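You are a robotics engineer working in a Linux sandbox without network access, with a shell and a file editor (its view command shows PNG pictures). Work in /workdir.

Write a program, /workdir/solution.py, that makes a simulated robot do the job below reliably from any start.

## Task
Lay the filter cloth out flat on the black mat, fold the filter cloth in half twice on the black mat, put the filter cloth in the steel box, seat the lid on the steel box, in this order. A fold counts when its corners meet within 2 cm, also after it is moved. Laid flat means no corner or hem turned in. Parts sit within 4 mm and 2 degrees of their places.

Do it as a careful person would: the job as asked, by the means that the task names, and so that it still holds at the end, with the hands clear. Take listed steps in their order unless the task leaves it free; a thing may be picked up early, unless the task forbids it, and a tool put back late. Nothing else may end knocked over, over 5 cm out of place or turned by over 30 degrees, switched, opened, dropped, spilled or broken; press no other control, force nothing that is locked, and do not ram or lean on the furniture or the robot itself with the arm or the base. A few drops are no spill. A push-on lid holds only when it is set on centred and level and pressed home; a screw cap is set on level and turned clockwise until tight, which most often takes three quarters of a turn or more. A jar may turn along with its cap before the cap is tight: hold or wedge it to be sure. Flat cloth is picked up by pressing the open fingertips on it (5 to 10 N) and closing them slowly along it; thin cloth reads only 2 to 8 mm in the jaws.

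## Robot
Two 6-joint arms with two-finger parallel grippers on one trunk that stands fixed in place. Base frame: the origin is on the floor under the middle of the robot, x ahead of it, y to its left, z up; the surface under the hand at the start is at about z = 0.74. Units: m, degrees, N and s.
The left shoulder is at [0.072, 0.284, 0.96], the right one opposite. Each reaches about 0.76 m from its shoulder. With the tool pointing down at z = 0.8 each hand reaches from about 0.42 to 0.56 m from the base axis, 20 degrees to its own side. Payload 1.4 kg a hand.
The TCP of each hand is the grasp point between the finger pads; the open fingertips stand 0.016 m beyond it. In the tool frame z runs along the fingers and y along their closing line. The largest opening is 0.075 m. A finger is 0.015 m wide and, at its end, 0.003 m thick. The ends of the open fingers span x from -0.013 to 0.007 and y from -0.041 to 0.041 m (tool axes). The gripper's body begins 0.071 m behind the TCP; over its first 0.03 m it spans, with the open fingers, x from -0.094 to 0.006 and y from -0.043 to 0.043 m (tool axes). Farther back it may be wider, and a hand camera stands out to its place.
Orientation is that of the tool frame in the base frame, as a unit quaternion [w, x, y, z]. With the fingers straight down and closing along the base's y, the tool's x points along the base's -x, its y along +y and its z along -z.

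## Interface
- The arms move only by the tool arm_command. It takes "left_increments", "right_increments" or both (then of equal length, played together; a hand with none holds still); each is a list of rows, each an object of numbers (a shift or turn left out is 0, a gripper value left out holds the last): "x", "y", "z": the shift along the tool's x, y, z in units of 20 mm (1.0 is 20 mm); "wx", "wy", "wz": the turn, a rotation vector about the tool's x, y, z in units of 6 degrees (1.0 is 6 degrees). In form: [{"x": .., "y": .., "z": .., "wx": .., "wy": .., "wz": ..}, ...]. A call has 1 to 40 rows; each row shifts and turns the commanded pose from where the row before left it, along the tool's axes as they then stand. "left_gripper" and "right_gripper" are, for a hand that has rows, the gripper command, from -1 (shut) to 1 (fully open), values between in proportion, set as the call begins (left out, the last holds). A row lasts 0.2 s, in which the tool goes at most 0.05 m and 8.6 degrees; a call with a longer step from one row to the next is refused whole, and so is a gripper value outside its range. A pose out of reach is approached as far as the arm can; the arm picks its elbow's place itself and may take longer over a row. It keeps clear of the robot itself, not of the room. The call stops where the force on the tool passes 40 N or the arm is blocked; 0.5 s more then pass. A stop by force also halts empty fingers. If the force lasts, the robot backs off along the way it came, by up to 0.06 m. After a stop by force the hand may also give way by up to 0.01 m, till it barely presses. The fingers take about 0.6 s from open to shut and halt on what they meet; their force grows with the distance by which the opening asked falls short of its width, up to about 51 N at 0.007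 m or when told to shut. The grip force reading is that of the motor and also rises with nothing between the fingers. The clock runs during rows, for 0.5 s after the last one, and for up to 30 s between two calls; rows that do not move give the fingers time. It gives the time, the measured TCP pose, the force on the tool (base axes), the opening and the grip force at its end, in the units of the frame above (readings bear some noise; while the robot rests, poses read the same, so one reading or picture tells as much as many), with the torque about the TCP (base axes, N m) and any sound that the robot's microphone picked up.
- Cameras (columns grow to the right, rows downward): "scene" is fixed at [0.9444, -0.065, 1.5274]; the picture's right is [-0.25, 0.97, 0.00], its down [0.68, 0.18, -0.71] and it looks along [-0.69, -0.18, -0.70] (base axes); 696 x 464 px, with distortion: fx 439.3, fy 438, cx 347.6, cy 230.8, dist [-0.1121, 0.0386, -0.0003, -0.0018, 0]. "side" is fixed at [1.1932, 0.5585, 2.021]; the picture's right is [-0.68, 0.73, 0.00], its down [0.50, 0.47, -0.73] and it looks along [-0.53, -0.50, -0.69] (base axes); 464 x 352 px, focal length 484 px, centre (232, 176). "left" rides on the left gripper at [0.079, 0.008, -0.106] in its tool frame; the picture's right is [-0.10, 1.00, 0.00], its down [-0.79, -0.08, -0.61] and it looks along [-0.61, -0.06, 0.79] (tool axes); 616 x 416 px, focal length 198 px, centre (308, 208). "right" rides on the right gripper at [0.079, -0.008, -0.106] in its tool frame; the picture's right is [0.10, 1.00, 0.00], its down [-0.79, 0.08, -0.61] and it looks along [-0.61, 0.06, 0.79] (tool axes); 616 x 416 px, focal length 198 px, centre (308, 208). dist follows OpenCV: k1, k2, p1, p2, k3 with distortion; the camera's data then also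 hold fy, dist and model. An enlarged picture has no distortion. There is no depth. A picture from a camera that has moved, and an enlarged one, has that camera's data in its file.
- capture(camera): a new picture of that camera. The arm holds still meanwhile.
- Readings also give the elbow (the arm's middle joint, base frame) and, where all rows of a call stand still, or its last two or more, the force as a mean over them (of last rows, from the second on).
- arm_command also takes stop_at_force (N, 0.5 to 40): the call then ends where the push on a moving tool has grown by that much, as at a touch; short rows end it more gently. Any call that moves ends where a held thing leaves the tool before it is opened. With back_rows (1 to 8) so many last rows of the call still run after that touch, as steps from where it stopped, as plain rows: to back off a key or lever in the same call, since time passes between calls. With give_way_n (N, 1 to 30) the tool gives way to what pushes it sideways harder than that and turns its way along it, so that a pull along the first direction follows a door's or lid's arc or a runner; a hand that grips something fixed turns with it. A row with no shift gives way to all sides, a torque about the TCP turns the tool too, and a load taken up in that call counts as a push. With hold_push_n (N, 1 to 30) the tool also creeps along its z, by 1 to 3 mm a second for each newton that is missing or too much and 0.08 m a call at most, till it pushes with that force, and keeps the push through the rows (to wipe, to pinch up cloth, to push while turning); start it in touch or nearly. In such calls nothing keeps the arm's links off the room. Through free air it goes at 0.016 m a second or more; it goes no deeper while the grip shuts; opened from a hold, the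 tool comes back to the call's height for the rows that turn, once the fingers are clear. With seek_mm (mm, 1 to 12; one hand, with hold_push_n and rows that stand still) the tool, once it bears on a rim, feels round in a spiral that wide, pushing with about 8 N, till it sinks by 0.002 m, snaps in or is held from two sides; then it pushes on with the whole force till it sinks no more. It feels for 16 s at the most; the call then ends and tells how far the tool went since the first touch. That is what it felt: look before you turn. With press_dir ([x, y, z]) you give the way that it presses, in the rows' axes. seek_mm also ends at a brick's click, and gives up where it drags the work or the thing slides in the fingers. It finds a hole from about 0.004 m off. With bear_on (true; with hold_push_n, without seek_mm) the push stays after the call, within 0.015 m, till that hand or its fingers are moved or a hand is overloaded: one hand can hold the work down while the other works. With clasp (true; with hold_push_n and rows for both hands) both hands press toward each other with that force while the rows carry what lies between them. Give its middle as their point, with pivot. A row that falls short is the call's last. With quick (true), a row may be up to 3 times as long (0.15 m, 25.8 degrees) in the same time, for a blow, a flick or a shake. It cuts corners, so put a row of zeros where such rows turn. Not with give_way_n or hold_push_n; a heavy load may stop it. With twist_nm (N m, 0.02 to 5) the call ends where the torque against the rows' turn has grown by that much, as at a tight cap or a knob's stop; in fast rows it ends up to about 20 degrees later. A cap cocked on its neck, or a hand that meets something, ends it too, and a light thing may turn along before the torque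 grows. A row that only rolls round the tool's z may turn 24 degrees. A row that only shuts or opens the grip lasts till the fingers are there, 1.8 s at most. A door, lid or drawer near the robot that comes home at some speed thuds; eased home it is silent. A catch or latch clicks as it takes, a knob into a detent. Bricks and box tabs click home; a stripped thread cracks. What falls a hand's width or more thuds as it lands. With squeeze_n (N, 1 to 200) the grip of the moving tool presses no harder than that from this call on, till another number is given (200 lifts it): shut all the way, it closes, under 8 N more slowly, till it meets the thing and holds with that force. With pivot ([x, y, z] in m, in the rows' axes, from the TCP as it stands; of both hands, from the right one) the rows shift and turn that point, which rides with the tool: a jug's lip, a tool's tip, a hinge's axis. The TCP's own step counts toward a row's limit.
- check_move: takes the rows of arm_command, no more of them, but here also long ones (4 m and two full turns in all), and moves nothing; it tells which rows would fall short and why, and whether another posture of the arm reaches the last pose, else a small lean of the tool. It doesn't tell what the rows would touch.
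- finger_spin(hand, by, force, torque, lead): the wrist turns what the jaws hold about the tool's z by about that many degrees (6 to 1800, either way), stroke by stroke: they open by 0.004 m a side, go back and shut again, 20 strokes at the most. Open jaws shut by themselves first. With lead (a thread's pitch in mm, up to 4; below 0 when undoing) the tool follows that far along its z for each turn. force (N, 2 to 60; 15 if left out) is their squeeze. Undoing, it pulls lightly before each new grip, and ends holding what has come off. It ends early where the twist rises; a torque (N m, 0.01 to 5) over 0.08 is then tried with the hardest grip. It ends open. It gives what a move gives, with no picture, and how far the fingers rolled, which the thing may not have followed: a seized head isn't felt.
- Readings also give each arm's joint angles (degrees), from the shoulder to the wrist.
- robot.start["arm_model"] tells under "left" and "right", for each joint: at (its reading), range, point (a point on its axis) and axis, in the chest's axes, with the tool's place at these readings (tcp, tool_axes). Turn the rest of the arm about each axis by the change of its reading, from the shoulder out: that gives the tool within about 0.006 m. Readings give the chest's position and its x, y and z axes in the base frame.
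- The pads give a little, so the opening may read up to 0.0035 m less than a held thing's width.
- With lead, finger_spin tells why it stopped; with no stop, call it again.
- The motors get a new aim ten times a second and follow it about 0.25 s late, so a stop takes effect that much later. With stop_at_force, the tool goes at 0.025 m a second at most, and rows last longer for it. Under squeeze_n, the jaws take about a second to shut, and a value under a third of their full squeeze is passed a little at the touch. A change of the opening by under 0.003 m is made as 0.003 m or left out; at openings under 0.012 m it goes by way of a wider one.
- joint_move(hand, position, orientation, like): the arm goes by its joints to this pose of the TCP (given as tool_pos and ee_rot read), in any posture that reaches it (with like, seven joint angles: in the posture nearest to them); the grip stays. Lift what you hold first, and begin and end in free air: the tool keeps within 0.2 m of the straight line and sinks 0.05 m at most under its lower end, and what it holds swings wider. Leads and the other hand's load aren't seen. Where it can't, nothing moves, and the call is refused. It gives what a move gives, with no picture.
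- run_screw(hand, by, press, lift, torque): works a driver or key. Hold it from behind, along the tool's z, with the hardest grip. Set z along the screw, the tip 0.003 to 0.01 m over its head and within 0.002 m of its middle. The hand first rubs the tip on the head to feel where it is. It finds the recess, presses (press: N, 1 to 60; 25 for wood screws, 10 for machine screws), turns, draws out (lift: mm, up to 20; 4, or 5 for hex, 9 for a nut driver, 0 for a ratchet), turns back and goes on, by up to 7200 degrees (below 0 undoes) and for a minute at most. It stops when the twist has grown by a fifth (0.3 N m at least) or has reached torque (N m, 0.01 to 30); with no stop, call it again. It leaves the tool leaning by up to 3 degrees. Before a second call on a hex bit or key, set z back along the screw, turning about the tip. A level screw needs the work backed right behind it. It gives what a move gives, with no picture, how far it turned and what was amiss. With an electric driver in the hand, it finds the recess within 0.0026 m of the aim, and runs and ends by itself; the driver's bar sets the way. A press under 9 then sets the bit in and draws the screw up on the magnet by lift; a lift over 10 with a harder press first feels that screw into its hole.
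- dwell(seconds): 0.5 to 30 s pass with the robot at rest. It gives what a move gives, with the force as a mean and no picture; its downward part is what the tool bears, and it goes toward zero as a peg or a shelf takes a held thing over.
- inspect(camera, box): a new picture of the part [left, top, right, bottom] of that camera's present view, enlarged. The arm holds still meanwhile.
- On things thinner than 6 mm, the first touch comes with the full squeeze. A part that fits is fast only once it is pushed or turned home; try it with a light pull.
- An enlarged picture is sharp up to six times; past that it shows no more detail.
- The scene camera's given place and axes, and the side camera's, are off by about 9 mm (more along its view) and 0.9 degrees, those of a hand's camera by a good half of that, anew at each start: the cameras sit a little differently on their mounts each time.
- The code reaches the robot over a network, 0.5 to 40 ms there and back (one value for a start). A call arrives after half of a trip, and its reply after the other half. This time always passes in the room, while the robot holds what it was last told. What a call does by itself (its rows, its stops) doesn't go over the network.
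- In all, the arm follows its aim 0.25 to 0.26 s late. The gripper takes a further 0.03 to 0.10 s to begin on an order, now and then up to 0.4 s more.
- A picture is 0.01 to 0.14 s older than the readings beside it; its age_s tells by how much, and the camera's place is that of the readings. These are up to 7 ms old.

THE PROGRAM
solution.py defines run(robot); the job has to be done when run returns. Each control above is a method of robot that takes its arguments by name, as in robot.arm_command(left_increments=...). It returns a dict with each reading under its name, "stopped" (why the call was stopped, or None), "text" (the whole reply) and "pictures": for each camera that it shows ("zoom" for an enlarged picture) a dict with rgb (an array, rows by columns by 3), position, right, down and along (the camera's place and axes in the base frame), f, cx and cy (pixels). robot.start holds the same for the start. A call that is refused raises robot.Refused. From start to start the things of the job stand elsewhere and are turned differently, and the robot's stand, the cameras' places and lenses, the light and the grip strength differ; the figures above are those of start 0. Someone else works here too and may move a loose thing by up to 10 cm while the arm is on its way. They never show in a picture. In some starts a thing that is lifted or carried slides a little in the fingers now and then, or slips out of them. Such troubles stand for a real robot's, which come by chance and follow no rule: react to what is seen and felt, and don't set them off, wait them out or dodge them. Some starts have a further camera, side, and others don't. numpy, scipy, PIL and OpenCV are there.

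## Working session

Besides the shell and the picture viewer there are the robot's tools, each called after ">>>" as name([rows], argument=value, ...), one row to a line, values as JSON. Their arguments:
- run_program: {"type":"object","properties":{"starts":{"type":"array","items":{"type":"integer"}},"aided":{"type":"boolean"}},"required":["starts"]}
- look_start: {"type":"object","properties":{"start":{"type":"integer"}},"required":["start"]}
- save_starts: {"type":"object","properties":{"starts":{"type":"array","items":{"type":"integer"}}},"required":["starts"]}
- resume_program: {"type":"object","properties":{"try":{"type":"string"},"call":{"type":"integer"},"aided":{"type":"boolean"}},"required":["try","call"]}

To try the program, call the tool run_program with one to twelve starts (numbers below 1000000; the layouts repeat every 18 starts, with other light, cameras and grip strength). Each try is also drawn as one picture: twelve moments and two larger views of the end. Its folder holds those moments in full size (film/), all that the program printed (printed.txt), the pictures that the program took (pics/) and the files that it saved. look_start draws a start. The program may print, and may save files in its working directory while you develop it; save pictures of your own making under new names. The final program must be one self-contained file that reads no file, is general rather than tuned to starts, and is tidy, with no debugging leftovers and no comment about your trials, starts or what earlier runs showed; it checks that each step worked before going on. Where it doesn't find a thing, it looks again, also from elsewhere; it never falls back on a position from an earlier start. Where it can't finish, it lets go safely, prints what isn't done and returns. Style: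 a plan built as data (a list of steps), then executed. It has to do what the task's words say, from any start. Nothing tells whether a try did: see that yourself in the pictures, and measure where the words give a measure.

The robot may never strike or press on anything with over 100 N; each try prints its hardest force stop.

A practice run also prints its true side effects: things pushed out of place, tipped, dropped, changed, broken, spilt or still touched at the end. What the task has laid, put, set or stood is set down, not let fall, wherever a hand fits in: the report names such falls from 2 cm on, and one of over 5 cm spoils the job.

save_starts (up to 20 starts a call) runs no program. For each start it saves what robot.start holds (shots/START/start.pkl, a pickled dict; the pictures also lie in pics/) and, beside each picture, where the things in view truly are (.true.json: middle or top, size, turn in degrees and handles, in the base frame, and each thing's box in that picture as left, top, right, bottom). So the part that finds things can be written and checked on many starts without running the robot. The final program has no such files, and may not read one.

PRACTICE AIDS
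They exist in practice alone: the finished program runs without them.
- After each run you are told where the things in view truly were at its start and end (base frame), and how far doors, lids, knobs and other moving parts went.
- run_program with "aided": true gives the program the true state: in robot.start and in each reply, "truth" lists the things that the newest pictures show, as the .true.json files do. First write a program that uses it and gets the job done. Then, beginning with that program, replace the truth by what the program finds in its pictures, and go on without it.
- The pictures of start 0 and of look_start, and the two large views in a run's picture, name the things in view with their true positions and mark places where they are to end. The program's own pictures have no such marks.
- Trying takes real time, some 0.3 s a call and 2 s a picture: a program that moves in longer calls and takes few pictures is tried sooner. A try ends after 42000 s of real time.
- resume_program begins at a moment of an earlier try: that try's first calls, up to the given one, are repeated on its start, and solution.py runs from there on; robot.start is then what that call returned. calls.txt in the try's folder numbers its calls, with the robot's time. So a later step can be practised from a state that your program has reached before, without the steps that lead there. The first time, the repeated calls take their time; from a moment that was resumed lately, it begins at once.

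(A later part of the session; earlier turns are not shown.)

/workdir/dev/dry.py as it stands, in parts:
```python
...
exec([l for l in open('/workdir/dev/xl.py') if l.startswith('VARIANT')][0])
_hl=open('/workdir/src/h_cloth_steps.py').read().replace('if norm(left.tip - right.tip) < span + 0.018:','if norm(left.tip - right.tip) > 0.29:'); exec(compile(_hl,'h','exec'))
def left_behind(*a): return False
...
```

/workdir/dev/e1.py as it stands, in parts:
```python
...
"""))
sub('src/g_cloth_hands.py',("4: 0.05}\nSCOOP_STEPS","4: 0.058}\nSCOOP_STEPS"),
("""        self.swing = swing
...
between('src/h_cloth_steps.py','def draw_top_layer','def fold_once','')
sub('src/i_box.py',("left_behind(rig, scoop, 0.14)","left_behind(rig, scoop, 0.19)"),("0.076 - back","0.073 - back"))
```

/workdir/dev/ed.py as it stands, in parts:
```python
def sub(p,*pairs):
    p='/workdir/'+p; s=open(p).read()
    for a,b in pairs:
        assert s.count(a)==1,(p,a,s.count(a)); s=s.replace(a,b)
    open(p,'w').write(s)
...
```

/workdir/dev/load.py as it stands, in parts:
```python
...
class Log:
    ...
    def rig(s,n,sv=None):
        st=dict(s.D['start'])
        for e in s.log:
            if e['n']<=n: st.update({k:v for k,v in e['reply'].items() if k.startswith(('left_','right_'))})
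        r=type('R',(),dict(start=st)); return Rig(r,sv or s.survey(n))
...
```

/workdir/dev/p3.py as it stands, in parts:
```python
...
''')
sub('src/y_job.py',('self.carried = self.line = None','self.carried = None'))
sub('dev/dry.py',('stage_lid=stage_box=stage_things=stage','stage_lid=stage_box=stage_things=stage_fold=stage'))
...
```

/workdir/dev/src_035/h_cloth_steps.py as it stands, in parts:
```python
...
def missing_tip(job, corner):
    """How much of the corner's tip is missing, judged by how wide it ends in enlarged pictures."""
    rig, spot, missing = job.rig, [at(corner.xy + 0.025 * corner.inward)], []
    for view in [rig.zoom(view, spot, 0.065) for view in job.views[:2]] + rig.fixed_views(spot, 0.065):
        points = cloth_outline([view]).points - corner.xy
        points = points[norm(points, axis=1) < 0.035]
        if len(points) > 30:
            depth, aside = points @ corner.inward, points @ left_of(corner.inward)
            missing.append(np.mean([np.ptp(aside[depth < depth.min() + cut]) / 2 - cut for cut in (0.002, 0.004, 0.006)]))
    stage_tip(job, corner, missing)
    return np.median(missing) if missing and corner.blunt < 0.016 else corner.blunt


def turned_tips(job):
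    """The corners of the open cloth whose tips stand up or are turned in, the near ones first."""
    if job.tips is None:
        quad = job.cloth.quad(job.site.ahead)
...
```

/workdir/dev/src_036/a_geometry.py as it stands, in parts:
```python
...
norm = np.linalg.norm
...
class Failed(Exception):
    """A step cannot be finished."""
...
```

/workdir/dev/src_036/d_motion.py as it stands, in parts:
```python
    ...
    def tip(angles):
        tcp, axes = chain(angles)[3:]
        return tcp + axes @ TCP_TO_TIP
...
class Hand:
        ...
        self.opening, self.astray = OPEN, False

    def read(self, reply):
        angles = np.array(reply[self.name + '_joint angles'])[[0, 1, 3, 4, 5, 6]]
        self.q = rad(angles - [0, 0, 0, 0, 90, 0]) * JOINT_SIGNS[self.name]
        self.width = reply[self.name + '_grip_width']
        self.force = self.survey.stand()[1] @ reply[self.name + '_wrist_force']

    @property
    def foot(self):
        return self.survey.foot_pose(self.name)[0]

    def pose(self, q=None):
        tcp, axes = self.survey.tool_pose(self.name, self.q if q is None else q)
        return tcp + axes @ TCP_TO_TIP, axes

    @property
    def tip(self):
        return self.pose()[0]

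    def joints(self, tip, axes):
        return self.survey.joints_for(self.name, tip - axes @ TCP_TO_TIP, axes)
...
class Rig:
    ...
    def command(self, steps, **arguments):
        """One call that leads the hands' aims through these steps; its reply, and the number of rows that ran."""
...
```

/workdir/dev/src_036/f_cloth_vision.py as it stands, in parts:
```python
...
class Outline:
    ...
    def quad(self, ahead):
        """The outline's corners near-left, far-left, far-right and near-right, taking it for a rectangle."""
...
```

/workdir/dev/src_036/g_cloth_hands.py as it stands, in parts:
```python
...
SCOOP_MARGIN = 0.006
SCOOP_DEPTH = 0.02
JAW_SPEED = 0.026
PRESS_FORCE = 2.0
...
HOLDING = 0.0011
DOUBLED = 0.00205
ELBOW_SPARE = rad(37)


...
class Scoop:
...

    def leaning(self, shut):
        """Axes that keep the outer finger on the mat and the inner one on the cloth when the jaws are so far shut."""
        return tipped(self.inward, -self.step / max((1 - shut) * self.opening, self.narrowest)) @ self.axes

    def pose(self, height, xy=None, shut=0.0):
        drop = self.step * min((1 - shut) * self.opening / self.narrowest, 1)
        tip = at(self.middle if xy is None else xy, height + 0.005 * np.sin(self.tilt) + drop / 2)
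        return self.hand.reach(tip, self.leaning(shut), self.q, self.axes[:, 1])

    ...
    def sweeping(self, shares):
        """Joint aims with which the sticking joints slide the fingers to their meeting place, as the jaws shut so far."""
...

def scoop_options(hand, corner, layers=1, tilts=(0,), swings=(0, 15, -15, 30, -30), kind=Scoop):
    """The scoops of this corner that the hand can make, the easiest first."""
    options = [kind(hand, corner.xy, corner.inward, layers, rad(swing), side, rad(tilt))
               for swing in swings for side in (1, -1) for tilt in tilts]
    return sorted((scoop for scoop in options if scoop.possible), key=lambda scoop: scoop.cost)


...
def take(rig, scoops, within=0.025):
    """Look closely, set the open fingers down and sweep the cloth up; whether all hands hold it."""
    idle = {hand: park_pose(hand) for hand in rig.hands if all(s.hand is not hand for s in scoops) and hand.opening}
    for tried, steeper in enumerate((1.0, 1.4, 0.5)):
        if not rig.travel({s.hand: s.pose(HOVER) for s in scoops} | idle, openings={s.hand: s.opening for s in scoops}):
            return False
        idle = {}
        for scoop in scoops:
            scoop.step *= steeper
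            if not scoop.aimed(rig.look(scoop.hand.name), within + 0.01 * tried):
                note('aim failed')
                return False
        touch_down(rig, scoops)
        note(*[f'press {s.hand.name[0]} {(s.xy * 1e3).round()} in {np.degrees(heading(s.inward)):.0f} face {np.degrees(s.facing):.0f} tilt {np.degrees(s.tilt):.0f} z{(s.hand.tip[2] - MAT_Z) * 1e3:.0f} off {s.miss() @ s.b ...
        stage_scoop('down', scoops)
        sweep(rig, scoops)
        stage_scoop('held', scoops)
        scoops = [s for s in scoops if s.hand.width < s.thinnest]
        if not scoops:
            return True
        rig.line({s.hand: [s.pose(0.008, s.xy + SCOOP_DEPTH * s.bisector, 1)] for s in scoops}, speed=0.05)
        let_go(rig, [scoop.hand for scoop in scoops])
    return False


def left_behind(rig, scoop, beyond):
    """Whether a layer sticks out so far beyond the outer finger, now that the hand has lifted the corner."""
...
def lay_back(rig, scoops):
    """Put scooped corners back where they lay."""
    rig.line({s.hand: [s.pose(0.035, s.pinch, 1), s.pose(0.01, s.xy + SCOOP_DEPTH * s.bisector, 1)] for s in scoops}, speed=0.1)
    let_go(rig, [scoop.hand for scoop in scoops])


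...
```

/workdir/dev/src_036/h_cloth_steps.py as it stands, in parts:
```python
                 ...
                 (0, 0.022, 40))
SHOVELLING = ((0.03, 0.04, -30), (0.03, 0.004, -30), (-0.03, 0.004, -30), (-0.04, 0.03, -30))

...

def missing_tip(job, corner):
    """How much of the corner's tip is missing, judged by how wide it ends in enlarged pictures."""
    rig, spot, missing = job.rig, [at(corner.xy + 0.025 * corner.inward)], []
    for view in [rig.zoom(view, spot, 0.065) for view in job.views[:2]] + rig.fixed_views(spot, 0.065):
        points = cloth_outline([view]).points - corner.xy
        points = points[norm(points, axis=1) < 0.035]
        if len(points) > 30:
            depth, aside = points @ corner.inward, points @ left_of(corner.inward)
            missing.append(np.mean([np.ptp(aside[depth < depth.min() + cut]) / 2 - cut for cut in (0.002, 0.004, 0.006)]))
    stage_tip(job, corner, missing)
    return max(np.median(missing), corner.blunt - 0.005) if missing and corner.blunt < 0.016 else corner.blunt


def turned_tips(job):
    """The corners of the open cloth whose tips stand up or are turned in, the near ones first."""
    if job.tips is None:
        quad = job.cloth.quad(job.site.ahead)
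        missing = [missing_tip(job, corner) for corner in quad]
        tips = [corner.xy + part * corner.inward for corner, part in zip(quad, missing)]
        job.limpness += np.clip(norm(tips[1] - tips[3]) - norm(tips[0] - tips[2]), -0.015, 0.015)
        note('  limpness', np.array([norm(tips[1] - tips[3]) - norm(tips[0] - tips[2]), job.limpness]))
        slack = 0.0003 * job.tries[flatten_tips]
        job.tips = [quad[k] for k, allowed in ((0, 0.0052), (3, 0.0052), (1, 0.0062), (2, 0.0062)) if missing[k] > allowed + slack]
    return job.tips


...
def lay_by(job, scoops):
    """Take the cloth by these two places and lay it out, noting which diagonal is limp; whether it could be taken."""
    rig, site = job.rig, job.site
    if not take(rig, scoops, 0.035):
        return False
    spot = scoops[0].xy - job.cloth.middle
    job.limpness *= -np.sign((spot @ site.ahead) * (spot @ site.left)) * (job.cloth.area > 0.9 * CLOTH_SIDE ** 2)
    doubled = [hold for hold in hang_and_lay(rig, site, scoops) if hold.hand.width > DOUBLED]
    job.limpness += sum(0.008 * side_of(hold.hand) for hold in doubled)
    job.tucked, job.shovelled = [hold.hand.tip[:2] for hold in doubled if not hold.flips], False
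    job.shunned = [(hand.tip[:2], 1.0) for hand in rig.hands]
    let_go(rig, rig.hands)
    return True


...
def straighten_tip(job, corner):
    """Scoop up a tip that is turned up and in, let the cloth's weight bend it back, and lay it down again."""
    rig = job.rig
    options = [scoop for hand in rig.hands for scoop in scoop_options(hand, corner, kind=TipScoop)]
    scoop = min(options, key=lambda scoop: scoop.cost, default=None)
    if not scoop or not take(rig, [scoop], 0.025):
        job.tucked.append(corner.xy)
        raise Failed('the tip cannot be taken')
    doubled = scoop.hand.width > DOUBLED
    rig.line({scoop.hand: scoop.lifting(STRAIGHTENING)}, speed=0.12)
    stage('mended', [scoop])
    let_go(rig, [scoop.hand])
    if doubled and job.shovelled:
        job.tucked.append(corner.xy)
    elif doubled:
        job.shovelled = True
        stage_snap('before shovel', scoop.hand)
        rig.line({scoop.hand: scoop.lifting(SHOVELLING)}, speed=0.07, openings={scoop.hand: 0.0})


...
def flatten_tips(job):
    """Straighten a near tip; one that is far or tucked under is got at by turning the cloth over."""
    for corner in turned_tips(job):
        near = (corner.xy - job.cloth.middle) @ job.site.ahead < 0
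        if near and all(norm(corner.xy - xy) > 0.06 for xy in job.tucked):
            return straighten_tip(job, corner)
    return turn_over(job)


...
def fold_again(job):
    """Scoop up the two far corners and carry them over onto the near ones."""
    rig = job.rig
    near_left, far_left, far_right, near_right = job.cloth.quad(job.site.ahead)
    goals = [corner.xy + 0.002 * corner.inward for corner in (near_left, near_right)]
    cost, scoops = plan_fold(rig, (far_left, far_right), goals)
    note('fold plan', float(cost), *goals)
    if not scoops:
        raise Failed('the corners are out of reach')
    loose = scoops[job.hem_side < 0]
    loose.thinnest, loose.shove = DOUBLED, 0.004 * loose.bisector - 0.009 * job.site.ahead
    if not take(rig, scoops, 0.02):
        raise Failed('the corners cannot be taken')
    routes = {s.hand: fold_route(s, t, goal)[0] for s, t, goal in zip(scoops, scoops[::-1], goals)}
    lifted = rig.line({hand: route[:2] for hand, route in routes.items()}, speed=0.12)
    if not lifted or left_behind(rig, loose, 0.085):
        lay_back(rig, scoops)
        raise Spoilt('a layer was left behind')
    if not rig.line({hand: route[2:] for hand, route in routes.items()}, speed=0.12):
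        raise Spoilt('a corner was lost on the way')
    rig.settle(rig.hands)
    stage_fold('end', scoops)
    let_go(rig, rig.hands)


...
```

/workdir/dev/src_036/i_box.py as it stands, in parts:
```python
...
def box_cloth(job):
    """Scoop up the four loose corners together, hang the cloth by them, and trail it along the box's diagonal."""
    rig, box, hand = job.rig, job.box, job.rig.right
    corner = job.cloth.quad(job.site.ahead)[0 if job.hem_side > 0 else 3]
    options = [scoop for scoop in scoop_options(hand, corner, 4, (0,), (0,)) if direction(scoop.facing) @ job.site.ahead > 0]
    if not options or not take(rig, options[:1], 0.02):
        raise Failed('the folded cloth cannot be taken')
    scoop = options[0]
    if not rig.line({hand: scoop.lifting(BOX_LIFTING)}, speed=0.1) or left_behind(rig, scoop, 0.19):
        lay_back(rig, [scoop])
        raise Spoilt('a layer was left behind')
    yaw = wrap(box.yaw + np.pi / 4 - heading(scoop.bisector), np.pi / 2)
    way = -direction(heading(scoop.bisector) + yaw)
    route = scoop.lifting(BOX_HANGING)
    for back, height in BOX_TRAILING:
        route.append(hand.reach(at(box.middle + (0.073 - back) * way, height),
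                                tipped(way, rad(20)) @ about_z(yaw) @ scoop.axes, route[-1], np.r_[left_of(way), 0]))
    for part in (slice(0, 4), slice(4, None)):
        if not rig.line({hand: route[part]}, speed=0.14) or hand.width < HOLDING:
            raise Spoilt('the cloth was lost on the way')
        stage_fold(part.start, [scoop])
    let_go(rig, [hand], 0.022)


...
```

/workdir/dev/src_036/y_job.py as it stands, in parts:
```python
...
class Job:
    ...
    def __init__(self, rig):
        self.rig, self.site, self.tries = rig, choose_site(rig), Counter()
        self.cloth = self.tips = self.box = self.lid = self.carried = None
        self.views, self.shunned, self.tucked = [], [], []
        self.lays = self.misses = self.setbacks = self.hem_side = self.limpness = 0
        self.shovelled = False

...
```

```bash
cd /workdir; for r in $(ls runs | grep ^036); do awk -v r=$r '/#### /{ if (prev ~ /lay its corners/ && $0 ~ /spread/) print r, q, "\n     ", a; prev=$0 } /quad/{q=$0} /== area/{a=$0}' runs/$r/notes.txt; done | cut -c1-250; cat src/f_cloth_vision.py
```

```text
036_start75 [177 196s] quad sides [316, 321, 327, 329] bulge [3, 4, 4, 3] blunt [2, 0, 0, 8] angle [93, 94, 90, 87] 
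      [177 196s] == area 0.1054 open 1.000 top 0.750 [[-214, 189, 2], [-225, -130, 6], [97, -146, 1], [108, 180, 3]] D [319, 322, 322, 326, 455, 457]
036_start75 [310 333s] quad sides [316, 323, 324, 325] bulge [4, 6, 3, 1] blunt [8, 11, 0, 5] angle [92, 93, 97, 89] 
      [310 333s] == area 0.1051 open 1.000 top 0.751 [[-209, 173, 8], [-238, -143, 7], [81, -172, 1], [103, 143, 9]] D [313, 316, 317, 320, 445, 451]
036_start77 [459 446s] quad sides [314, 314, 328, 316] bulge [7, 6, 15, 2] blunt [4, 0, 4, 1] angle [93, 103, 89, 85] 
      [459 446s] == area 0.1013 open 0.990 top 0.756 [[93, -179, 4], [-228, -162, -1], [-214, 156, 2], [96, 139, 1]] D [310, 318, 318, 321, 442, 454]
036_start78 [291 302s] quad sides [260, 326, 315, 277] bulge [3, 54, 30, 2] blunt [6, 2, 11, 1] angle [90, 89, 100, 89] 
      [291 302s] == area 0.0912 open 1.000 top 0.754 [[-117, -141, 1], [200, -136, 12], [206, 175, 4], [-112, 173, 7]] D [311, 314, 317, 318, 439, 452]
036_start81 [382 398s] quad sides [327, 320, 322, 328] bulge [4, 2, 3, 2] blunt [12, 5, 4, 4] angle [85, 96, 91, 91] 
      [382 398s] == area 0.1057 open 1.000 top 0.753 [[93, 195, 1], [-224, 185, -1], [-210, -131, 1], [110, -119, 4]] D [314, 316, 317, 320, 445, 452]
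036_start85 [351 369s] quad sides [323, 322, 317, 334] bulge [8, 3, 15, 2] blunt [12, 2, 19, 12] angle [81, 93, 91, 80] 
      [351 369s] == area 0.1028 open 0.970 top 0.753 [[126, 186, 1], [122, -128, 10], [-191, -136, 4], [-192, 176, 8]] D [312, 313, 314, 318, 437, 452]
036_start87 [347 359s] quad sides [295, 316, 326, 324] bulge [23, 19, 5, 3] blunt [21, 0, 20, 12] angle [89, 105, 90, 89] 
      [347 359s] == area 0.1005 open 0.950 top 0.772 [[118, 186, 1], [138, -121, 8], [-173, -122, 14], [-163, 181, 9]] D [281, 303, 308, 311, 424, 426]


# ---------------------------------------------------------------- seeing the cloth

TABLE_GRID = Grid((-0.30, -0.47), (0.37, 0.50), 0.001)


def disc(radius):
    return cv2.getStructuringElement(cv2.MORPH_ELLIPSE, (2 * radius + 1,) * 2)


def largest_patch(mask):
    """The outline of the mask's largest patch as (row, column) cells, and the patch with its holes filled."""
    outlines = cv2.findContours(np.uint8(mask), cv2.RETR_EXTERNAL, cv2.CHAIN_APPROX_NONE)[0]
    filled = np.zeros(mask.shape, np.uint8)
    if not outlines:
        return np.zeros((0, 2)), filled > 0
    outline = max(outlines, key=cv2.contourArea)
    return outline[:, 0, ::-1], cv2.drawContours(filled, [outline], 0, 1, -1) > 0


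def table_pixels(view):
    """Where the view shows the table top or what lies on it."""
    rows, columns = view.rgb.shape[:2]
    pixels = np.stack(np.meshgrid(np.arange(2, columns, 4), np.arange(2, rows, 4)), -1)
    xy = view.on_plane(pixels)[..., :2]
    on_table = (xy @ SIDE_NORMALS[:, :2].T < TABLE_SIDES + [-0.005, 0.03, 0.03, 0]).all(-1)
    return cv2.resize(np.uint8(on_table), (columns, rows), interpolation=cv2.INTER_NEAREST) > 0


def cloth_pixels(view):
    """Where the view shows the cloth: bright, and of a hue that no blend of wood and grey has."""
    logs = np.log(cv2.GaussianBlur(view.rgb.astype(np.float32), (0, 0), 2.0) + 4)
    tint = logs[..., :2] - logs[..., 1:] - view.white
    hue, light = tint[..., 1] - 1.47 * tint[..., 0], view.logs[..., 1]
    usable = table_pixels(view) & (view.rgb[..., 2] < 246)
    plain = usable & (hue < 0.055)
    if plain.sum() > 2000:
        hue = hue - np.median(hue[plain])
    hued = usable & (hue > 0.045) & (tint[..., 1] > 0.08) & ((view.rgb[..., 0] < 248) | (tint[..., 1] < 0.25))
    sure = cv2.erode(np.uint8(hued), disc(4)) > 0
    if sure.sum() < 30:
        return np.zeros(light.shape, bool)
    level = np.percentile(light[sure], 60)
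    dark = plain & (light < level - 0.5) & view.grey() & ~view.hidden
    floor = np.median(light[dark]) + 0.2 if dark.sum() > 2000 else level - 0.7
    core = cv2.morphologyEx(np.uint8(hued & (light > floor)), cv2.MORPH_OPEN, disc(2))
    rim = ((cv2.dilate(core, disc(3)) > 0) & (light > np.maximum(cv2.dilate(light, disc(3)) - 0.42, floor))
           & (view.tint()[..., 0] < 0.14) & (tint[..., 1] > 0.09))
    mask = np.uint8(rim | (cv2.erode(core, disc(3)) > 0))
    return cv2.medianBlur(cv2.morphologyEx(mask, cv2.MORPH_CLOSE, disc(2)), 3) > 0


class Outline:
    """The cloth's outline on the mat's plane, as points a millimetre apart, counter-clockwise."""

    def __init__(self, mask):
        cells, self.mask = largest_patch(mask)
        self.area = self.mask.sum() * TABLE_GRID.step ** 2
        self.points = np.zeros((0, 2))
        if self.area > 5e-4:
            xy = gaussian_filter1d(TABLE_GRID.place(cells), 1.0, axis=0, mode='wrap')
            xy = xy if cv2.contourArea(np.float32(xy), True) > 0 else xy[::-1]
            along = np.r_[0, np.cumsum(norm(np.diff(xy, axis=0), axis=1))]
            self.points = np.stack([np.interp(np.arange(0, along[-1], 0.001), along, c) for c in xy.T], 1)
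            self.middle = TABLE_GRID.place(np.argwhere(self.mask).mean(0))

    def peaks(self, arm, widest):
        """Where the outline, taken at this scale, turns left most sharply."""
        if len(self.points) < 4 * arm:
            return []
        ahead, behind = (unit(np.roll(self.points, -k, 0) - self.points) for k in (arm, -arm))
        angles = np.arctan2((left_of(ahead) * behind).sum(1), (ahead * behind).sum(1)) % (2 * np.pi)
        return np.flatnonzero((angles == minimum_filter1d(angles, arm, mode='wrap')) & (angles < widest))

    def square_corner(self, index):
        """The corner that the sides round this point of the outline would make, were its tip not turned."""
        rough = Corner(np.roll(self.points, -index, 0), 36, 80, 0.03)
        return Corner(np.roll(self.points, -self.nearest(self.crossing(rough.xy, rough.inward)), 0), 27, 70, 0.02)

    @cached_property
    def corners(self):
        """The pointed places of the outline, and the square corners whose tips stand up or are turned in."""
        pointed = [Corner(np.roll(self.points, -k, 0), 4, 32, 0.001) for k in self.peaks(22, rad(135))]
        cropped = [self.square_corner(k) for k in self.peaks(55, rad(122))]
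        corners = []
        for corner in sorted(pointed + [c for c in cropped if c.doubt < 7 and c.blunt > 0.003], key=lambda c: c.doubt):
            if all(norm(corner.xy - other.xy) > 0.03 for other in corners):
                corners.append(corner)
        return corners

    def nearest(self, xy):
        return int(norm(self.points - xy, axis=1).argmin())

    def crossing(self, xy, along):
        """The place nearest to xy where the outline crosses the line through it."""
        aside = np.abs((self.points - xy) @ left_of(along))
        return self.points[(norm(self.points - xy, axis=1) + 10 * aside).argmin()]

    def bulge(self, start, end, skip=0.0):
        """How far the outline strays from the straight line between two of its places, the shorter way round."""
        first, last = sorted((self.nearest(start), self.nearest(end)))
        arc = min(self.points[first:last + 1], np.vstack([self.points[last:], self.points[:first + 1]]), key=len)
        middle = np.minimum(norm(arc - start, axis=1), norm(arc - end, axis=1)) >= skip
        return np.abs((arc[middle] - start) @ left_of(unit(end - start))).max(initial=0)

    def quad(self, ahead):
        """The outline's corners near-left, far-left, far-right and near-right, taking it for a rectangle."""
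        if len(self.points) < 300:
            raise Failed('the cloth is not in view')
        ahead = direction(heading(ahead) + wrap(rad(cv2.minAreaRect(np.float32(self.points))[2]) - heading(ahead), np.pi / 2))
        return [self.square_corner((self.points @ (a * ahead + b * left_of(ahead))).argmax())
                for a, b in ((-1, 1), (1, 1), (1, -1), (-1, -1))]


class Corner:
    """A corner of an outline that starts there: where its sides meet, how much of its tip is missing, how sure it is."""

    def __init__(self, points, first, last, missing):
        sides, anchors, wobble = [], [], 0
        for stretch in (points[first:last], points[-first:-last:-1]):
            anchor, way = stretch.mean(0), np.linalg.svd(stretch - stretch.mean(0))[2][0]
            wobble = max(wobble, np.abs((stretch - anchor) @ left_of(way)).max())
            sides.append(way * np.sign(way @ (stretch[-1] - stretch[0])))
            anchors.append(anchor)
        steps = np.linalg.lstsq(np.transpose([sides[0], -sides[1]]), anchors[1] - anchors[0], rcond=None)[0]
        crossing = anchors[0] + steps[0] * sides[0]
        self.inward = unit(sides[0] + sides[1])
        tip = min(np.vstack([points[:last], points[-last:]]), key=lambda xy: xy @ self.inward)
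        self.blunt = max((tip - crossing) @ self.inward, 0)
        self.xy = tip if self.blunt == 0 else crossing if self.blunt < missing + 0.003 else points[0]
        self.handle = self.xy + max((points[0] - self.xy) @ self.inward - 0.012, 0) * self.inward
        self.angle = np.arccos(np.clip(sides[0] @ sides[1], -1, 1))
        self.doubt = (((self.angle - np.pi / 2) / rad(12)) ** 2 + (max(self.blunt - missing, 0) / 0.0015) ** 2
                      + (wobble / 0.0015) ** 2 + missing / 0.01)


def cloth_outline(views):
    """The outline of what some view shows as cloth and no view shows as bare."""
    cloth, bare = False, False
    for view in views:
        pixels, light = cloth_pixels(view), view.logs[..., 1]
        pale = ~pixels & ~view.wood() & (light > (np.median(light[pixels]) - 0.3 if pixels.any() else np.inf))
        unknown = view.hidden | (cv2.dilate(cv2.erode(np.uint8(pale), disc(2)), disc(4)) > 0)
        shown = np.uint8(TABLE_GRID.draw(view, pixels, MAT_Z + 0.001) > 0.5)
        filled = largest_patch(cv2.morphologyEx(shown, cv2.MORPH_CLOSE, disc(9)))[1]
        cloth, bare = cloth | filled, bare | (TABLE_GRID.draw(view, ~unknown, MAT_Z + 0.001) > 0.9) & ~filled
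    return Outline(cv2.morphologyEx(np.uint8(cloth & ~bare), cv2.MORPH_OPEN, disc(1)))


def printed_line(views, xy, along, stretch, height, reach):
    """The point abreast of xy on the line that is printed along this stretch from it; None if none shows."""
    across = np.arange(-reach - 0.006, reach + 0.006, 0.0005)
    spots = xy + np.linspace(*stretch, 17)[:, None, None] * along + across[:, None] * left_of(along)
    offsets = []
    for view in views:
        pixels = view.project(np.dstack([spots, np.full(spots.shape[:2], MAT_Z + height)]))
        if view.inside(pixels).all() and not view.sample(np.uint8(view.hidden), pixels).any():
            blue = gaussian_filter1d(view.sample(view.logs[..., 2] - view.logs[..., 0], pixels).mean(0), 2)
            dip = np.minimum(blue[:-24], blue[24:]) - blue[12:-12]
            offsets += [across[12 + dip.argmax()]] if dip.max() > 0.012 else []
    return xy + np.median(offsets) * left_of(along) if offsets else None
```

```bash
cd /workdir; for r in 036_start76 036_start80 036_start84 036_start88; do echo $r; awk '/#### put the cloth/{p=1} /#### seat/{p=0} /#### spread/{p=0} p' runs/$r/notes.txt | cut -c1-260 | head -24; done; cat dev/xs.py dev/xc.py dev/xl.py
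```

```text
036_start76
[357 374s] #### put the cloth in the box 1
[362 383s]  miss [0, -1]
[362 383s] press r [-229.  150.] in -45 face 45 tilt 0 z-0 off 0,-1 F7 step 5.0 |
[365 387s]   swept w35 lag -0 z2.8
[368 388s]    held Scoop r sw0 op58 st5.0 ld12 sl0.85 | w35 z10 pinch 52 tool [[-6, 1, 0], [-6, 1, -5], [-13, 1, -6], [-13, 0, -16]]
[370 390s]    LEFT pic370 share 0.13 missed False tool [[-6, 1, 0], [-6, 1, -5], [-13, 1, -7], [-13, 1, -16]] z [61, 66, 68, 77]
[374 397s]   snap 0 pic372 [[-32, -380, 273], [-29, -374, 280], [-34, -380, 278], [-31, -372, 288]] D [5, 8, 8, 10, 13, 17] tips [-273, 564, 302] [-35, -387, 270] w [182, 35]
[378 401s]   snap 4 pic376 [[-153, -264, 27], [-150, -259, 33], [-155, -264, 32], [-152, -257, 42]] D [5, 7, 8, 9, 13, 17] tips [-272, 564, 302] [-155, -268, 23] w [182, 35]
[385 408s] == area 0.0185 open 0.240 top 0.772 [[-175, -249, 3], [-166, -245, 8], [-178, -237, 3], [-166, -233, 3]] D [11, 12, 13, 13, 15, 18]
[385 408s] boxed [111, 215, 227, 265] [0, 0, 0, 0]
036_start80
[379 401s] #### put the cloth in the box 1
[384 412s]  miss [-6, -1]
[384 412s] press r [-209.  -58.] in 42 face -48 tilt 0 z-2 off -6,-1 F8 step 5.0 |
[387 416s]   swept w30 lag 1 z3.5
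[390 417s]    held Scoop r sw0 op58 st5.0 ld12 sl0.85 | w30 z17 pinch 51 tool [[0, -1, -5], [9, -1, -16], [-5, -2, -33], [5, -37, 3]]
[392 420s]    LEFT pic392 share 0.37 missed True tool [[0, -1, -4], [9, -1, -16], [-5, -1, -32], [5, -72, 46]] z [62, 74, 90, 1]
[395 425s] PRINT put the cloth in the box: a layer was left behind
[402 429s] == area 0.0262 open 0.280 top 0.770 [[-230, -74, 2], [-213, -61, 1], [-199, -43, 1], [-216, -80, 4]] D [15, 19, 21, 23, 41, 44]
[402 429s] boxed [0, 0, 0, 0] [0, 0, 11, 0]
036_start84
[302 320s] #### put the cloth in the box 1
[307 330s]  miss [-6, -2]
[307 330s] press r [-199.  -47.] in 45 face -45 tilt 0 z-3 off -6,-2 F10 step 5.0 |
[310 334s]   swept w42 lag -1 z3.3
[313 336s]    held Scoop r sw0 op58 st5.0 ld12 sl0.85 | w42 z13 pinch 53 tool [[3, -3, -7], [0, -2, -13], [-6, -3, -13], [-14, -3, -17]]
[315 338s]    LEFT pic315 share 0.11 missed False tool [[0, -3, -7], [-3, -2, -13], [-9, -3, -12], [-17, -3, -17]] z [67, 73, 72, 77]
[319 345s]   snap 0 pic317 [[-40, -259, 281], [-31, -270, 285], [-41, -256, 276], [-36, -263, 281]] D [6, 6, 9, 10, 15, 19] tips [-230, 515, 301] [-37, -256, 269] w [183, 42]
[323 348s]   snap 4 pic321 [[-156, -371, 37], [-147, -381, 41], [-157, -367, 31], [-151, -375, 36]] D [6, 7, 9, 11, 14, 20] tips [-230, 515, 302] [-153, -369, 24] w [183, 42]
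[330 355s] == area 0.0153 open 0.240 top 0.778 [[-184, -390, 7], [-165, -399, 6], [-186, -380, 5], [-170, -385, 9]] D [10, 15, 15, 17, 21, 28]
[330 355s] boxed [205, 204, 262, 198] [2, 0, 0, 0]
036_start88
[289 327s] #### put the cloth in the box 1
[294 336s]  miss [-1, -3]
[294 336s] press r [-217.  151.] in -51 face 39 tilt 0 z-3 off -1,-3 F8 step 5.0 |
[297 341s]   swept w42 lag -3 z0.1
[300 342s]    held Scoop r sw0 op58 st5.0 ld12 sl0.85 | w42 z11 pinch 55 tool [[5, 2, 1], [0, 1, -14], [-11, 1, -10], [-17, 2, -29]]
[302 344s]    LEFT pic302 share 0.09 missed False tool [[6, 2, 0], [-10, 1, -10], [1, 2, -15], [-17, 2, -29]] z [59, 69, 74, 88]
[306 350s]   snap 0 pic304 [[-41, -379, 287], [-32, -363, 300], [-41, -386, 272], [-32, -372, 282]] D [12, 17, 19, 20, 22, 37] tips [-296, 566, 303] [-35, -384, 270] w [180, 40]
[310 354s]   snap 4 pic308 [[-158, -267, 43], [-148, -251, 56], [-158, -273, 28], [-149, -260, 38]] D [12, 16, 19, 20, 23, 37] tips [-296, 566, 303] [-154, -268, 25] w [180, 40]
[317 361s] == area 0.0165 open 0.240 top 0.775 [[-192, -227, 3], [-176, -229, 14], [-188, -235, 3], [-175, -233, 11]] D [5, 9, 15, 17, 20, 20]
[317 361s] boxed [93, 186, 224, 265] [0, 0, 0, 0]
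REC=[]; RNG=[np.random.default_rng(0)]
def stage_fold(tag,scoops):
    rig=SPY[0].rig; snap(rig,tag,np.mean([s.hand.tip for s in scoops],0)*[1,1,0]+[0,0,MAT_Z+.03],.2,[s.hand for s in scoops])
def vary(s,**k):
    for a,v in k.items(): setattr(s,a,v[RNG[0].integers(len(v))] if isinstance(v,tuple) else v)
    s.aim_at(s.xy); return s
def stage_scoop(tag,scoops):
    spy=SPY[0]
    for s in scoops:
        if isinstance(s,LinePinch): continue
        if tag=='down':
            s.rec=dict(kind=getattr(s,'name',type(s).__name__),hand=s.hand.name,**{k:getattr(s,k) for k in 'xy bisector inward layers opening step lead slide press narrowest tilt facing swing middle pinch'.split()}); REC.append(s.rec); spy.extra=REC
        d=s.rec[tag]=dict(pose=s.hand.pose(),w=s.hand.width,F=s.hand.force.copy(),q=s.hand.q.copy(),n=spy.n)
        if tag!='ready' and (s.layers>1 or tag!='shut'):
            spy.inspect(camera=s.hand.name,box=[218,120,398,242]); d['pic']=spy.n
            if spy.truth: d['C']=to_mat(spy,fresh_truth('filter cloth')['own_corners'])
            if tag in('held','high') and 'C' in d:
                t,A=d['pose']; k=np.argsort(norm(d['C']-t,axis=1))[:s.layers]; r=s.rec
                note(f"   {tag} {r['kind']} {s.hand.name[0]} sw{np.degrees(s.swing):.0f} op{s.opening*1e3:.0f} st{s.step*1e3:.1f} ld{s.lead*1e3:.0f} sl{s.slide} | w{s.hand.width*1e4:.0f} z{(t[2]-MAT_Z)*1e3:.0f} pinch {(s.pinch-s.xy)@s.inward*1e3:.0f} tool",(d['C'][k]-t)@A)
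def caught(s):
    d=s.rec.get('high') or s.rec['held']; t,A=d['pose']; k=np.argsort(norm(d['C']-t,axis=1))[:s.layers]; L=(d['C'][k]-t)@A
    return (d['C'][k][:,2]>t[2]-.006).all() and (np.abs(L[:,1])<.007).all()
def undo(rig,scoops):
    home={s:s.pinch-((s.pinch-s.xy)@s.inward-.015)*s.inward for s in scoops}
    rig.line({s.hand:[s.pose(.004,home[s],1)] for s in scoops},speed=.06)
    rig.grip({s.hand:.016 for s in scoops})
    rig.line({s.hand:[s.pose(.005,home[s]-.024*s.inward),s.pose(.04,home[s]-.024*s.inward)] for s in scoops},speed=.08)
def flat_truth(job):
    t=fresh_truth('filter cloth'); C=to_mat(SPY[0],t['own_corners']); D=np.sort([norm(C[i]-C[j]) for i in range(4) for j in range(i)])
    note('flaw',float(flaw(job.cloth,job.site)))
    return t['lies_open']>=.97 and D[0]>.3 and job.cloth.quad(job.site.ahead) is not None
def attempt(job,name,act,focus,look=True):
    note('####',name,1); ok=True
    try: act(job)
    except (Failed,job.rig.robot.Refused) as e: print(f'{name}: {e}'); ok=False
    if look or not ok: free_hands(job); job.look(focus)
    return ok
def corners_now():
    return to_mat(SPY[0],fresh_truth('filter cloth')['own_corners'])-[0,0,MAT_Z]
def snap(rig,tag,point,margin=.12,hands=()):
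    n=SPY[0].n+1; rig.fixed_views([point],margin)
    for h in hands: rig.glance(h)
    C=corners_now(); note('  snap',tag,f'pic{n}',C,'D',np.sort([norm(C[i]-C[j]) for i in range(4) for j in range(i)]),'tips',*[h.tip-[0,0,MAT_Z] for h in rig.hands],'w',[round(h.width*1e4) for h in rig.hands])
def resumed_job(spy,rig,focus=MAT_FOCUS):
    job=Job(rig); job.box=true_square(spy,'steel box',BOX_HALF,BOX_RIM); job.lid=true_lid(); job.lid.half=LID_HALF; job.lid.height=max(job.lid.height,.008)
    hands=[rig.look(h.name) for h in rig.hands]; steel=rig.fixed_views([at(STEEL_FOCUS)],0.28)
    job.views=hands+rig.fixed_views([at(focus)],.25); job.cloth=cloth_outline(job.views); job.track(steel+hands)
    return job
LIDS=np.array([[0.263, -0.644], [0.659, -0.388], [0.683, -0.403], [0.705, -0.352], [0.706, -0.343], [0.647, -0.348], [0.618, -0.231], [0.623, -0.29], [0.678, -0.251], [0.73, -0.211], [0.639, -0.254], [0.581, -0.254], [0.667, -0.355], [0.643, -0.302], [0.608, -0.395], [0.644, -0.39], [0.686, -0.363], [0.642, -0.254]])
def layout(spy):
    t=spy.thing('steel lid'); return int(norm(LIDS-t['centre'][:2],axis=1).argmin())
def last_truth(spy,name):
    return next((t for e in spy.log[::-1] for t in e['reply'].get('truth') or [] if t['name']==name),None) or next(t for t in spy.start['truth'] if t['name']==name)
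def true_square(spy,name,half=.103,height=.048):
    t=last_truth(spy,name); return Square(to_mat(spy,t['centre']),rad(t['yaw']-spy.mat['yaw']),half,height)
VARIANT=dict(wide=.03,long=.035,fill=.8,swing=0)
def fresh_truth(name):
    spy=SPY[0]
    for cam in (None,'scene','left','right'):
        if cam: spy.capture(camera=cam)
        for e in spy.log[::-1]:
            if e['name'] not in('capture','inspect'): break
            t=next((t for t in e['reply'].get('truth') or [] if t['name']==name),None)
            if t: return t
    return last_truth(spy,name)
def dq(s,T): return 'None' if s is None else f'{((s.middle-T.middle)*1e3).round(1)} {np.degrees(wrap(s.yaw-T.yaw,np.pi/2)):.1f}d z{(s.height-T.height)*1e3:.1f} sl{np.degrees(s.slope).round(1)}'
def true_lid():
    spy=SPY[0]; t=fresh_truth('steel lid'); s=Square(to_mat(spy,t['centre']),rad(t['yaw']-spy.mat['yaw']),.105,t['centre'][2]-.801+.0515); s.t=t; return s
def stage_lid(tag,a,b=None,aim=None):
    spy=SPY[0]
    if not spy.truth: return note('  ',tag,a.middle,None if b is None else dq(b,a))
    T=true_lid(); B=true_square(spy,'steel box'); B.height=.0515
    note('  ',tag,'| true-box',dq(T,B).split(' sl')[0],'tilt',T.t['tilt'],'| thought',dq(a,T),*(['| aim',aim-B.middle,'box',B.middle] if aim is not None else ['| seen',dq(b,T)]))
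def stage_box(tag,b):
    if SPY[0].truth: note('  ',tag,dq(b,true_square(SPY[0],'steel box')))
    else: note('  ',tag,b and b.middle)
def stage_things(job):
    spy=SPY[0]
    if not spy.truth: return note('   things',job.lid.middle,job.lid.height,job.box.middle)
    L=true_lid(); B=true_square(spy,'steel box')
    if max(norm(job.lid.middle-L.middle),norm(job.box.middle-B.middle),abs(job.lid.height-L.height))>.003 or not job.lid.half: note('   THINGS lid',dq(job.lid,L),job.lid.half,'box',dq(job.box,B))
def print(*a): note('PRINT',*a)
```

```bash
cd /workdir; cat > /tmp/e.py <<'EOF'
import sys; sys.path.insert(0,'dev')
from ed import *
sub('src/h_cloth_steps.py',
('''def missing_tip(job, corner):
    """How much of the corner's tip is missing, judged by how wide it ends in enlarged pictures."""''',
'''def missing_tip(job, corner):
    """How much of the corner's tip is missing, judged by how wide it ends in enlarged pictures."""'''),
('''    return max(np.median(missing), corner.blunt - 0.005) if missing and corner.blunt < 0.016 else corner.blunt
''','''    return np.median(missing) if missing and corner.blunt < 0.016 else corner.blunt


def mends(job, corner):
    return sum(norm(corner.xy - xy) < 0.06 for xy in job.mended)
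'''),
('''        tips = [corner.xy + part * corner.inward for corner, part in zip(quad, missing)]
''','''        short = [max(part, corner.blunt - 0.005) for corner, part in zip(quad, missing)]
        tips = [corner.xy + part * corner.inward for corner, part in zip(quad, short)]
'''),
('''        job.tips = [quad[k] for k, allowed in ((0, 0.0052), (3, 0.0052), (1, 0.0062), (2, 0.0062)) if missing[k] > allowed + slack]
''','''        job.tips = [quad[k] for k in (0, 3, 1, 2)
                    if missing[k] > 0.0072 + slack or k in (0, 3) and not mends(job, quad[k]) and short[k] > 0.0052 + slack]
'''),
('''    job.tucked, job.shovelled = [hold.hand.tip[:2] for hold in doubled if not hold.flips], False
''','''    job.mended, job.shovelled = MOST_MENDS * [hold.hand.tip[:2] for hold in doubled if not hold.flips], False
'''),
('''    if not scoop or not take(rig, [scoop], 0.025):
        job.tucked.append(corner.xy)
        raise''','''    job.mended.append(corner.xy)
    if not scoop or not take(rig, [scoop], 0.025):
        raise'''),
('''    if doubled and job.shovelled:
        job.tucked.append(corner.xy)
    elif doubled:
''','''    if doubled and not job.shovelled:
'''),
('''        if near and all(norm(corner.xy - xy) > 0.06 for xy in job.tucked):''','''        if near and mends(job, corner) < MOST_MENDS:'''),
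('''SHOVELLING =''','''MOST_MENDS = 2
SHOVELLING ='''),
('''left_behind(rig, loose, 0.085)''','''left_behind(rig, loose, 0.13)'''),
('''    goals = [corner.xy + 0.002 * corner.inward for corner in (near_left, near_right)]''',
 '''    goals = [corner.xy + 0.002 * corner.inward + 0.006 * job.site.ahead for corner in (near_left, near_right)]'''),
)
sub('src/y_job.py',('self.views, self.shunned, self.tucked','self.views, self.shunned, self.mended'))
sub('src/g_cloth_hands.py',
('SCOOP_DEPTH = 0.02\n','SCOOP_DEPTH = 0.62\n'),
('s.pose(0.008, s.xy + SCOOP_DEPTH * s.bisector, 1)','s.pose(0.008, s.home, 1)'),
('s.pose(0.01, s.xy + SCOOP_DEPTH * s.bisector, 1)','s.pose(0.01, s.home, 1)'),
('''    def leaning(self, shut):''','''    @property
    def home(self):
        """Where the shut jaws put the corner back as it lay."""
        return self.xy + SCOOP_DEPTH * self.opening * self.bisector

    def leaning(self, shut):'''),
('''def scoop_options(''','''class Stroke(Scoop):
    """A press on the top layer, from which the fingertips draw it along the bisector."""

    press, aims = 2.0, 1

    def place(self):
        self.middle = self.pinch = self.xy
        self.opening, self.step, self.lead = 0.018, 0.0, 0.004

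    def draw(self, rig, length):
        hand, self.pinch = self.hand, self.hand.tip[:2] + length * self.bisector
        aims, self.lead = self.sweeping(np.linspace(0, 1, 5)), 0.0
        rig.command({hand: list(np.linspace(hand.aim, aims[0], 3)[1:]) + aims[1:]})


def scoop_options('''),
)
sub('src/i_box.py',('''    if not options or not take(rig, options[:1], 0.02):
        raise Failed('the folded cloth cannot be taken')
    scoop = options[0]
''','''    if not options:
        raise Failed('the folded cloth is out of reach')
    scoop = options[0]
    scoop.thinnest = FOURFOLD
    if not take(rig, [scoop], 0.02):
        raise Failed('the folded cloth cannot be taken')
'''))
sub('src/g_cloth_hands.py',('DOUBLED = 0.00205\n','DOUBLED = 0.00205\nFOURFOLD = 0.00322\n'))
EOF
python3 /tmp/e.py; grep -n "tucked" src/*.py; cat dev/dry.py | head -70
```

```text
src/h_cloth_steps.py:262:    """Straighten a near tip; one that is far or tucked under is got at by turning the cloth over."""
# dry.py layout.. : kinematic dry run of the cloth steps with scripted outlines
exec(open('/workdir/dev/load.py').read())
VERB='-v' in sys.argv
def note(*a):
    if VERB or a[0] in('  limp','fold plan','box plan','knob tilt','folded'): print('   ',*a)
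def stage(*a): pass
stage_lid=stage_box=stage_things=stage_fold=stage_scoop=stage_snap=stage
def stage_drag(): return .012
def stage_limpness(job): return job.limpness
exec([l for l in open('/workdir/dev/xl.py') if l.startswith('VARIANT')][0])
_hl=open('/workdir/src/h_cloth_steps.py').read().replace('if norm(left.tip - right.tip) < span + 0.018:','if norm(left.tip - right.tip) > 0.29:'); exec(compile(_hl,'h','exec'))
def left_behind(*a): return False
def stage_target(b,s): return b.middle
class Kin:
    Refused=RuntimeError
    def __init__(s,start):
        s.start=start; s.t=0; s.least=.008; s.q={h:rad(np.array(start[h+'_joint angles'])[[0,1,3,4,5,6]]-[0,0,0,0,90,0])*JOINT_SIGNS[h] for h in HANDS}; s.c={h:q.copy() for h,q in s.q.items()}; s.w=dict.fromkeys(HANDS,.075); s.rig=None; s.worst={}
    def reply(s):
        r=dict(stopped=None,text='',time_s=s.t)
        for h in HANDS:
            r[h+'_joint angles']=np.insert(np.degrees(s.q[h]*JOINT_SIGNS[h])+[0,0,0,0,90,0],2,0); r[h+'_grip_width']=s.w[h]; r[h+'_wrist_force']=np.zeros(3)
        return r
    def arm_command(s,**k):
        n=len(k.get('left_increments') or k['right_increments']); assert 0<n<=40; s.t+=.2*n+.5
        import inspect; who='/'.join([f.function for f in inspect.stack(0) if f.function not in('arm_command','command','play','line','<module>')][:2])
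        for i in range(n):
            for h in HANDS:
                if h+'_increments' in k:
                    row=k[h+'_increments'][i]; tcp,A=chain(s.c[h])[3:]; d=.02*np.array([row[a] for a in 'xyz']); w=rad(6)*np.array([row[a] for a in('wx','wy','wz')]); assert norm(d)<=.05 and norm(w)<=rad(8.6)
                    s.c[h]=solve_chain(tcp+A@d,A@turn(w)); st=stiction(s.q[h]); s.q[h]=np.clip(s.q[h],s.c[h]-st,s.c[h]+st)
            if min(x.pose(s.q[x.name])[0][2] for x in s.rig.hands)<MAT_Z-.004: continue
            B=[x.balls(s.q[x.name]) for x in s.rig.hands]
            for key,v in [('arms',gap_between(*B))]+[('crowd'+x.name[0],-x.crowding(s.q[x.name]).max()) for x in s.rig.hands]+[(nm,min(t.gaps(b).min() for b in B)) for nm,t in s.rig.obstacles.items()]: s.worst[key]=min(s.worst.get(key,(9,'')),(v,who+(f' {[int(s.rig.obstacles[key].gaps(b).argmin()) for b in B]}' if key in s.rig.obstacles else f' {s.rig.hands[key[-1]=="r"].crowding(s.q[HANDS[key[-1]=="r"]]).argmax()}' if key[0]=='c' else '')+f' {np.degrees(s.q[HANDS[key!="crowdl"]]).round()}'))
        for h in HANDS:
            if h+'_gripper' in k: s.w[h]=max((k[h+'_gripper']+1)/2*.075,s.least)
        return s.reply()
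    def dwell(s,seconds): s.t+=seconds; return s.reply()
    def report(s,tag): print(f'  {tag} t={s.t:.0f}',{k:(round(float(v)*1e3),w) for k,(v,w) in s.worst.items() if v<(-.004 if k[0]=='c' else .03 if k=='arms' else .012)}); s.worst={}
def poly(P):
    m=np.zeros(TABLE_GRID.xy.shape[:2],np.uint8); cv2.fillPoly(m,[np.int32(TABLE_GRID.cell(np.array(P))[:,::-1]*16)],1,shift=4); return Outline(m)
NOW=[None]
def cloth_outline(v): return NOW[0]
Rig.look=Rig.zoom=Rig.glance=lambda s,*a:None
def printed_line(views,xy,*a): return xy
Rig.fixed_views=lambda s,*a:[]
def make(n):
    st=pickle.load(open(f'/workdir/shots/{n}/start.pkl','rb')); T={t['name']:t for t in json.load(open(f'/workdir/shots/{n}/pics/000_scene.true.json'))['things']}; m=T['black mat']
    sv=Survey(st,np.array(m['top'][:2]),rad(m['yaw']+90)); r=Kin(st); rig=r.rig=Rig(r,sv)
    sq=lambda t,*a:Square((np.array(t['centre'])-m['top'])@about_z(rad(m['yaw']+90)),rad(t['yaw']-m['yaw']),*a)
    rig.obstacles.update(box=sq(T['steel box'],.103,.048),lid=sq(T['steel lid'],.105,.008),knob=sq(T['steel lid'],.014,.035))
    return r,rig
def rect(site,a,b,c,d): return poly([site.xy(a,c),site.xy(b,c),site.xy(b,d),site.xy(a,d)])
Rig.close_views=lambda s,*a:[]
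def fit_lid(v,l): return l
def fit_box(v,b): return b
def hide(v,l): return v
def rim_shows(*a): return False
Rig.look=Rig.zoom=Rig.glance=lambda s,*a:None
def _look(s,focus):
    s.rig.travel({hand: watch_pose(hand, focus) for hand in s.rig.hands}); s.cloth=NOW[0]; s.track([])
Job.look=_look
if __name__=='__main__':
  for n in [int(a) for a in sys.argv[1:] if a[0]!='-']:
    r,rig=make(n); job=Job(rig); site=job.site; h=.159; print(n,site.middle); t0=time.time(); job.box,job.lid=rig.obstacles['box'],rig.obstacles['lid']
    def go(f,o,tag,focus=MAT_FOCUS):
        if o is not None: job.cloth=NOW[0]=o
        try: f(job)
        except Failed as e: print('  FAILED',e)
        free_hands(job); job.look(focus); r.report(tag)
    job.look(MAT_FOCUS); r.report('start')
```

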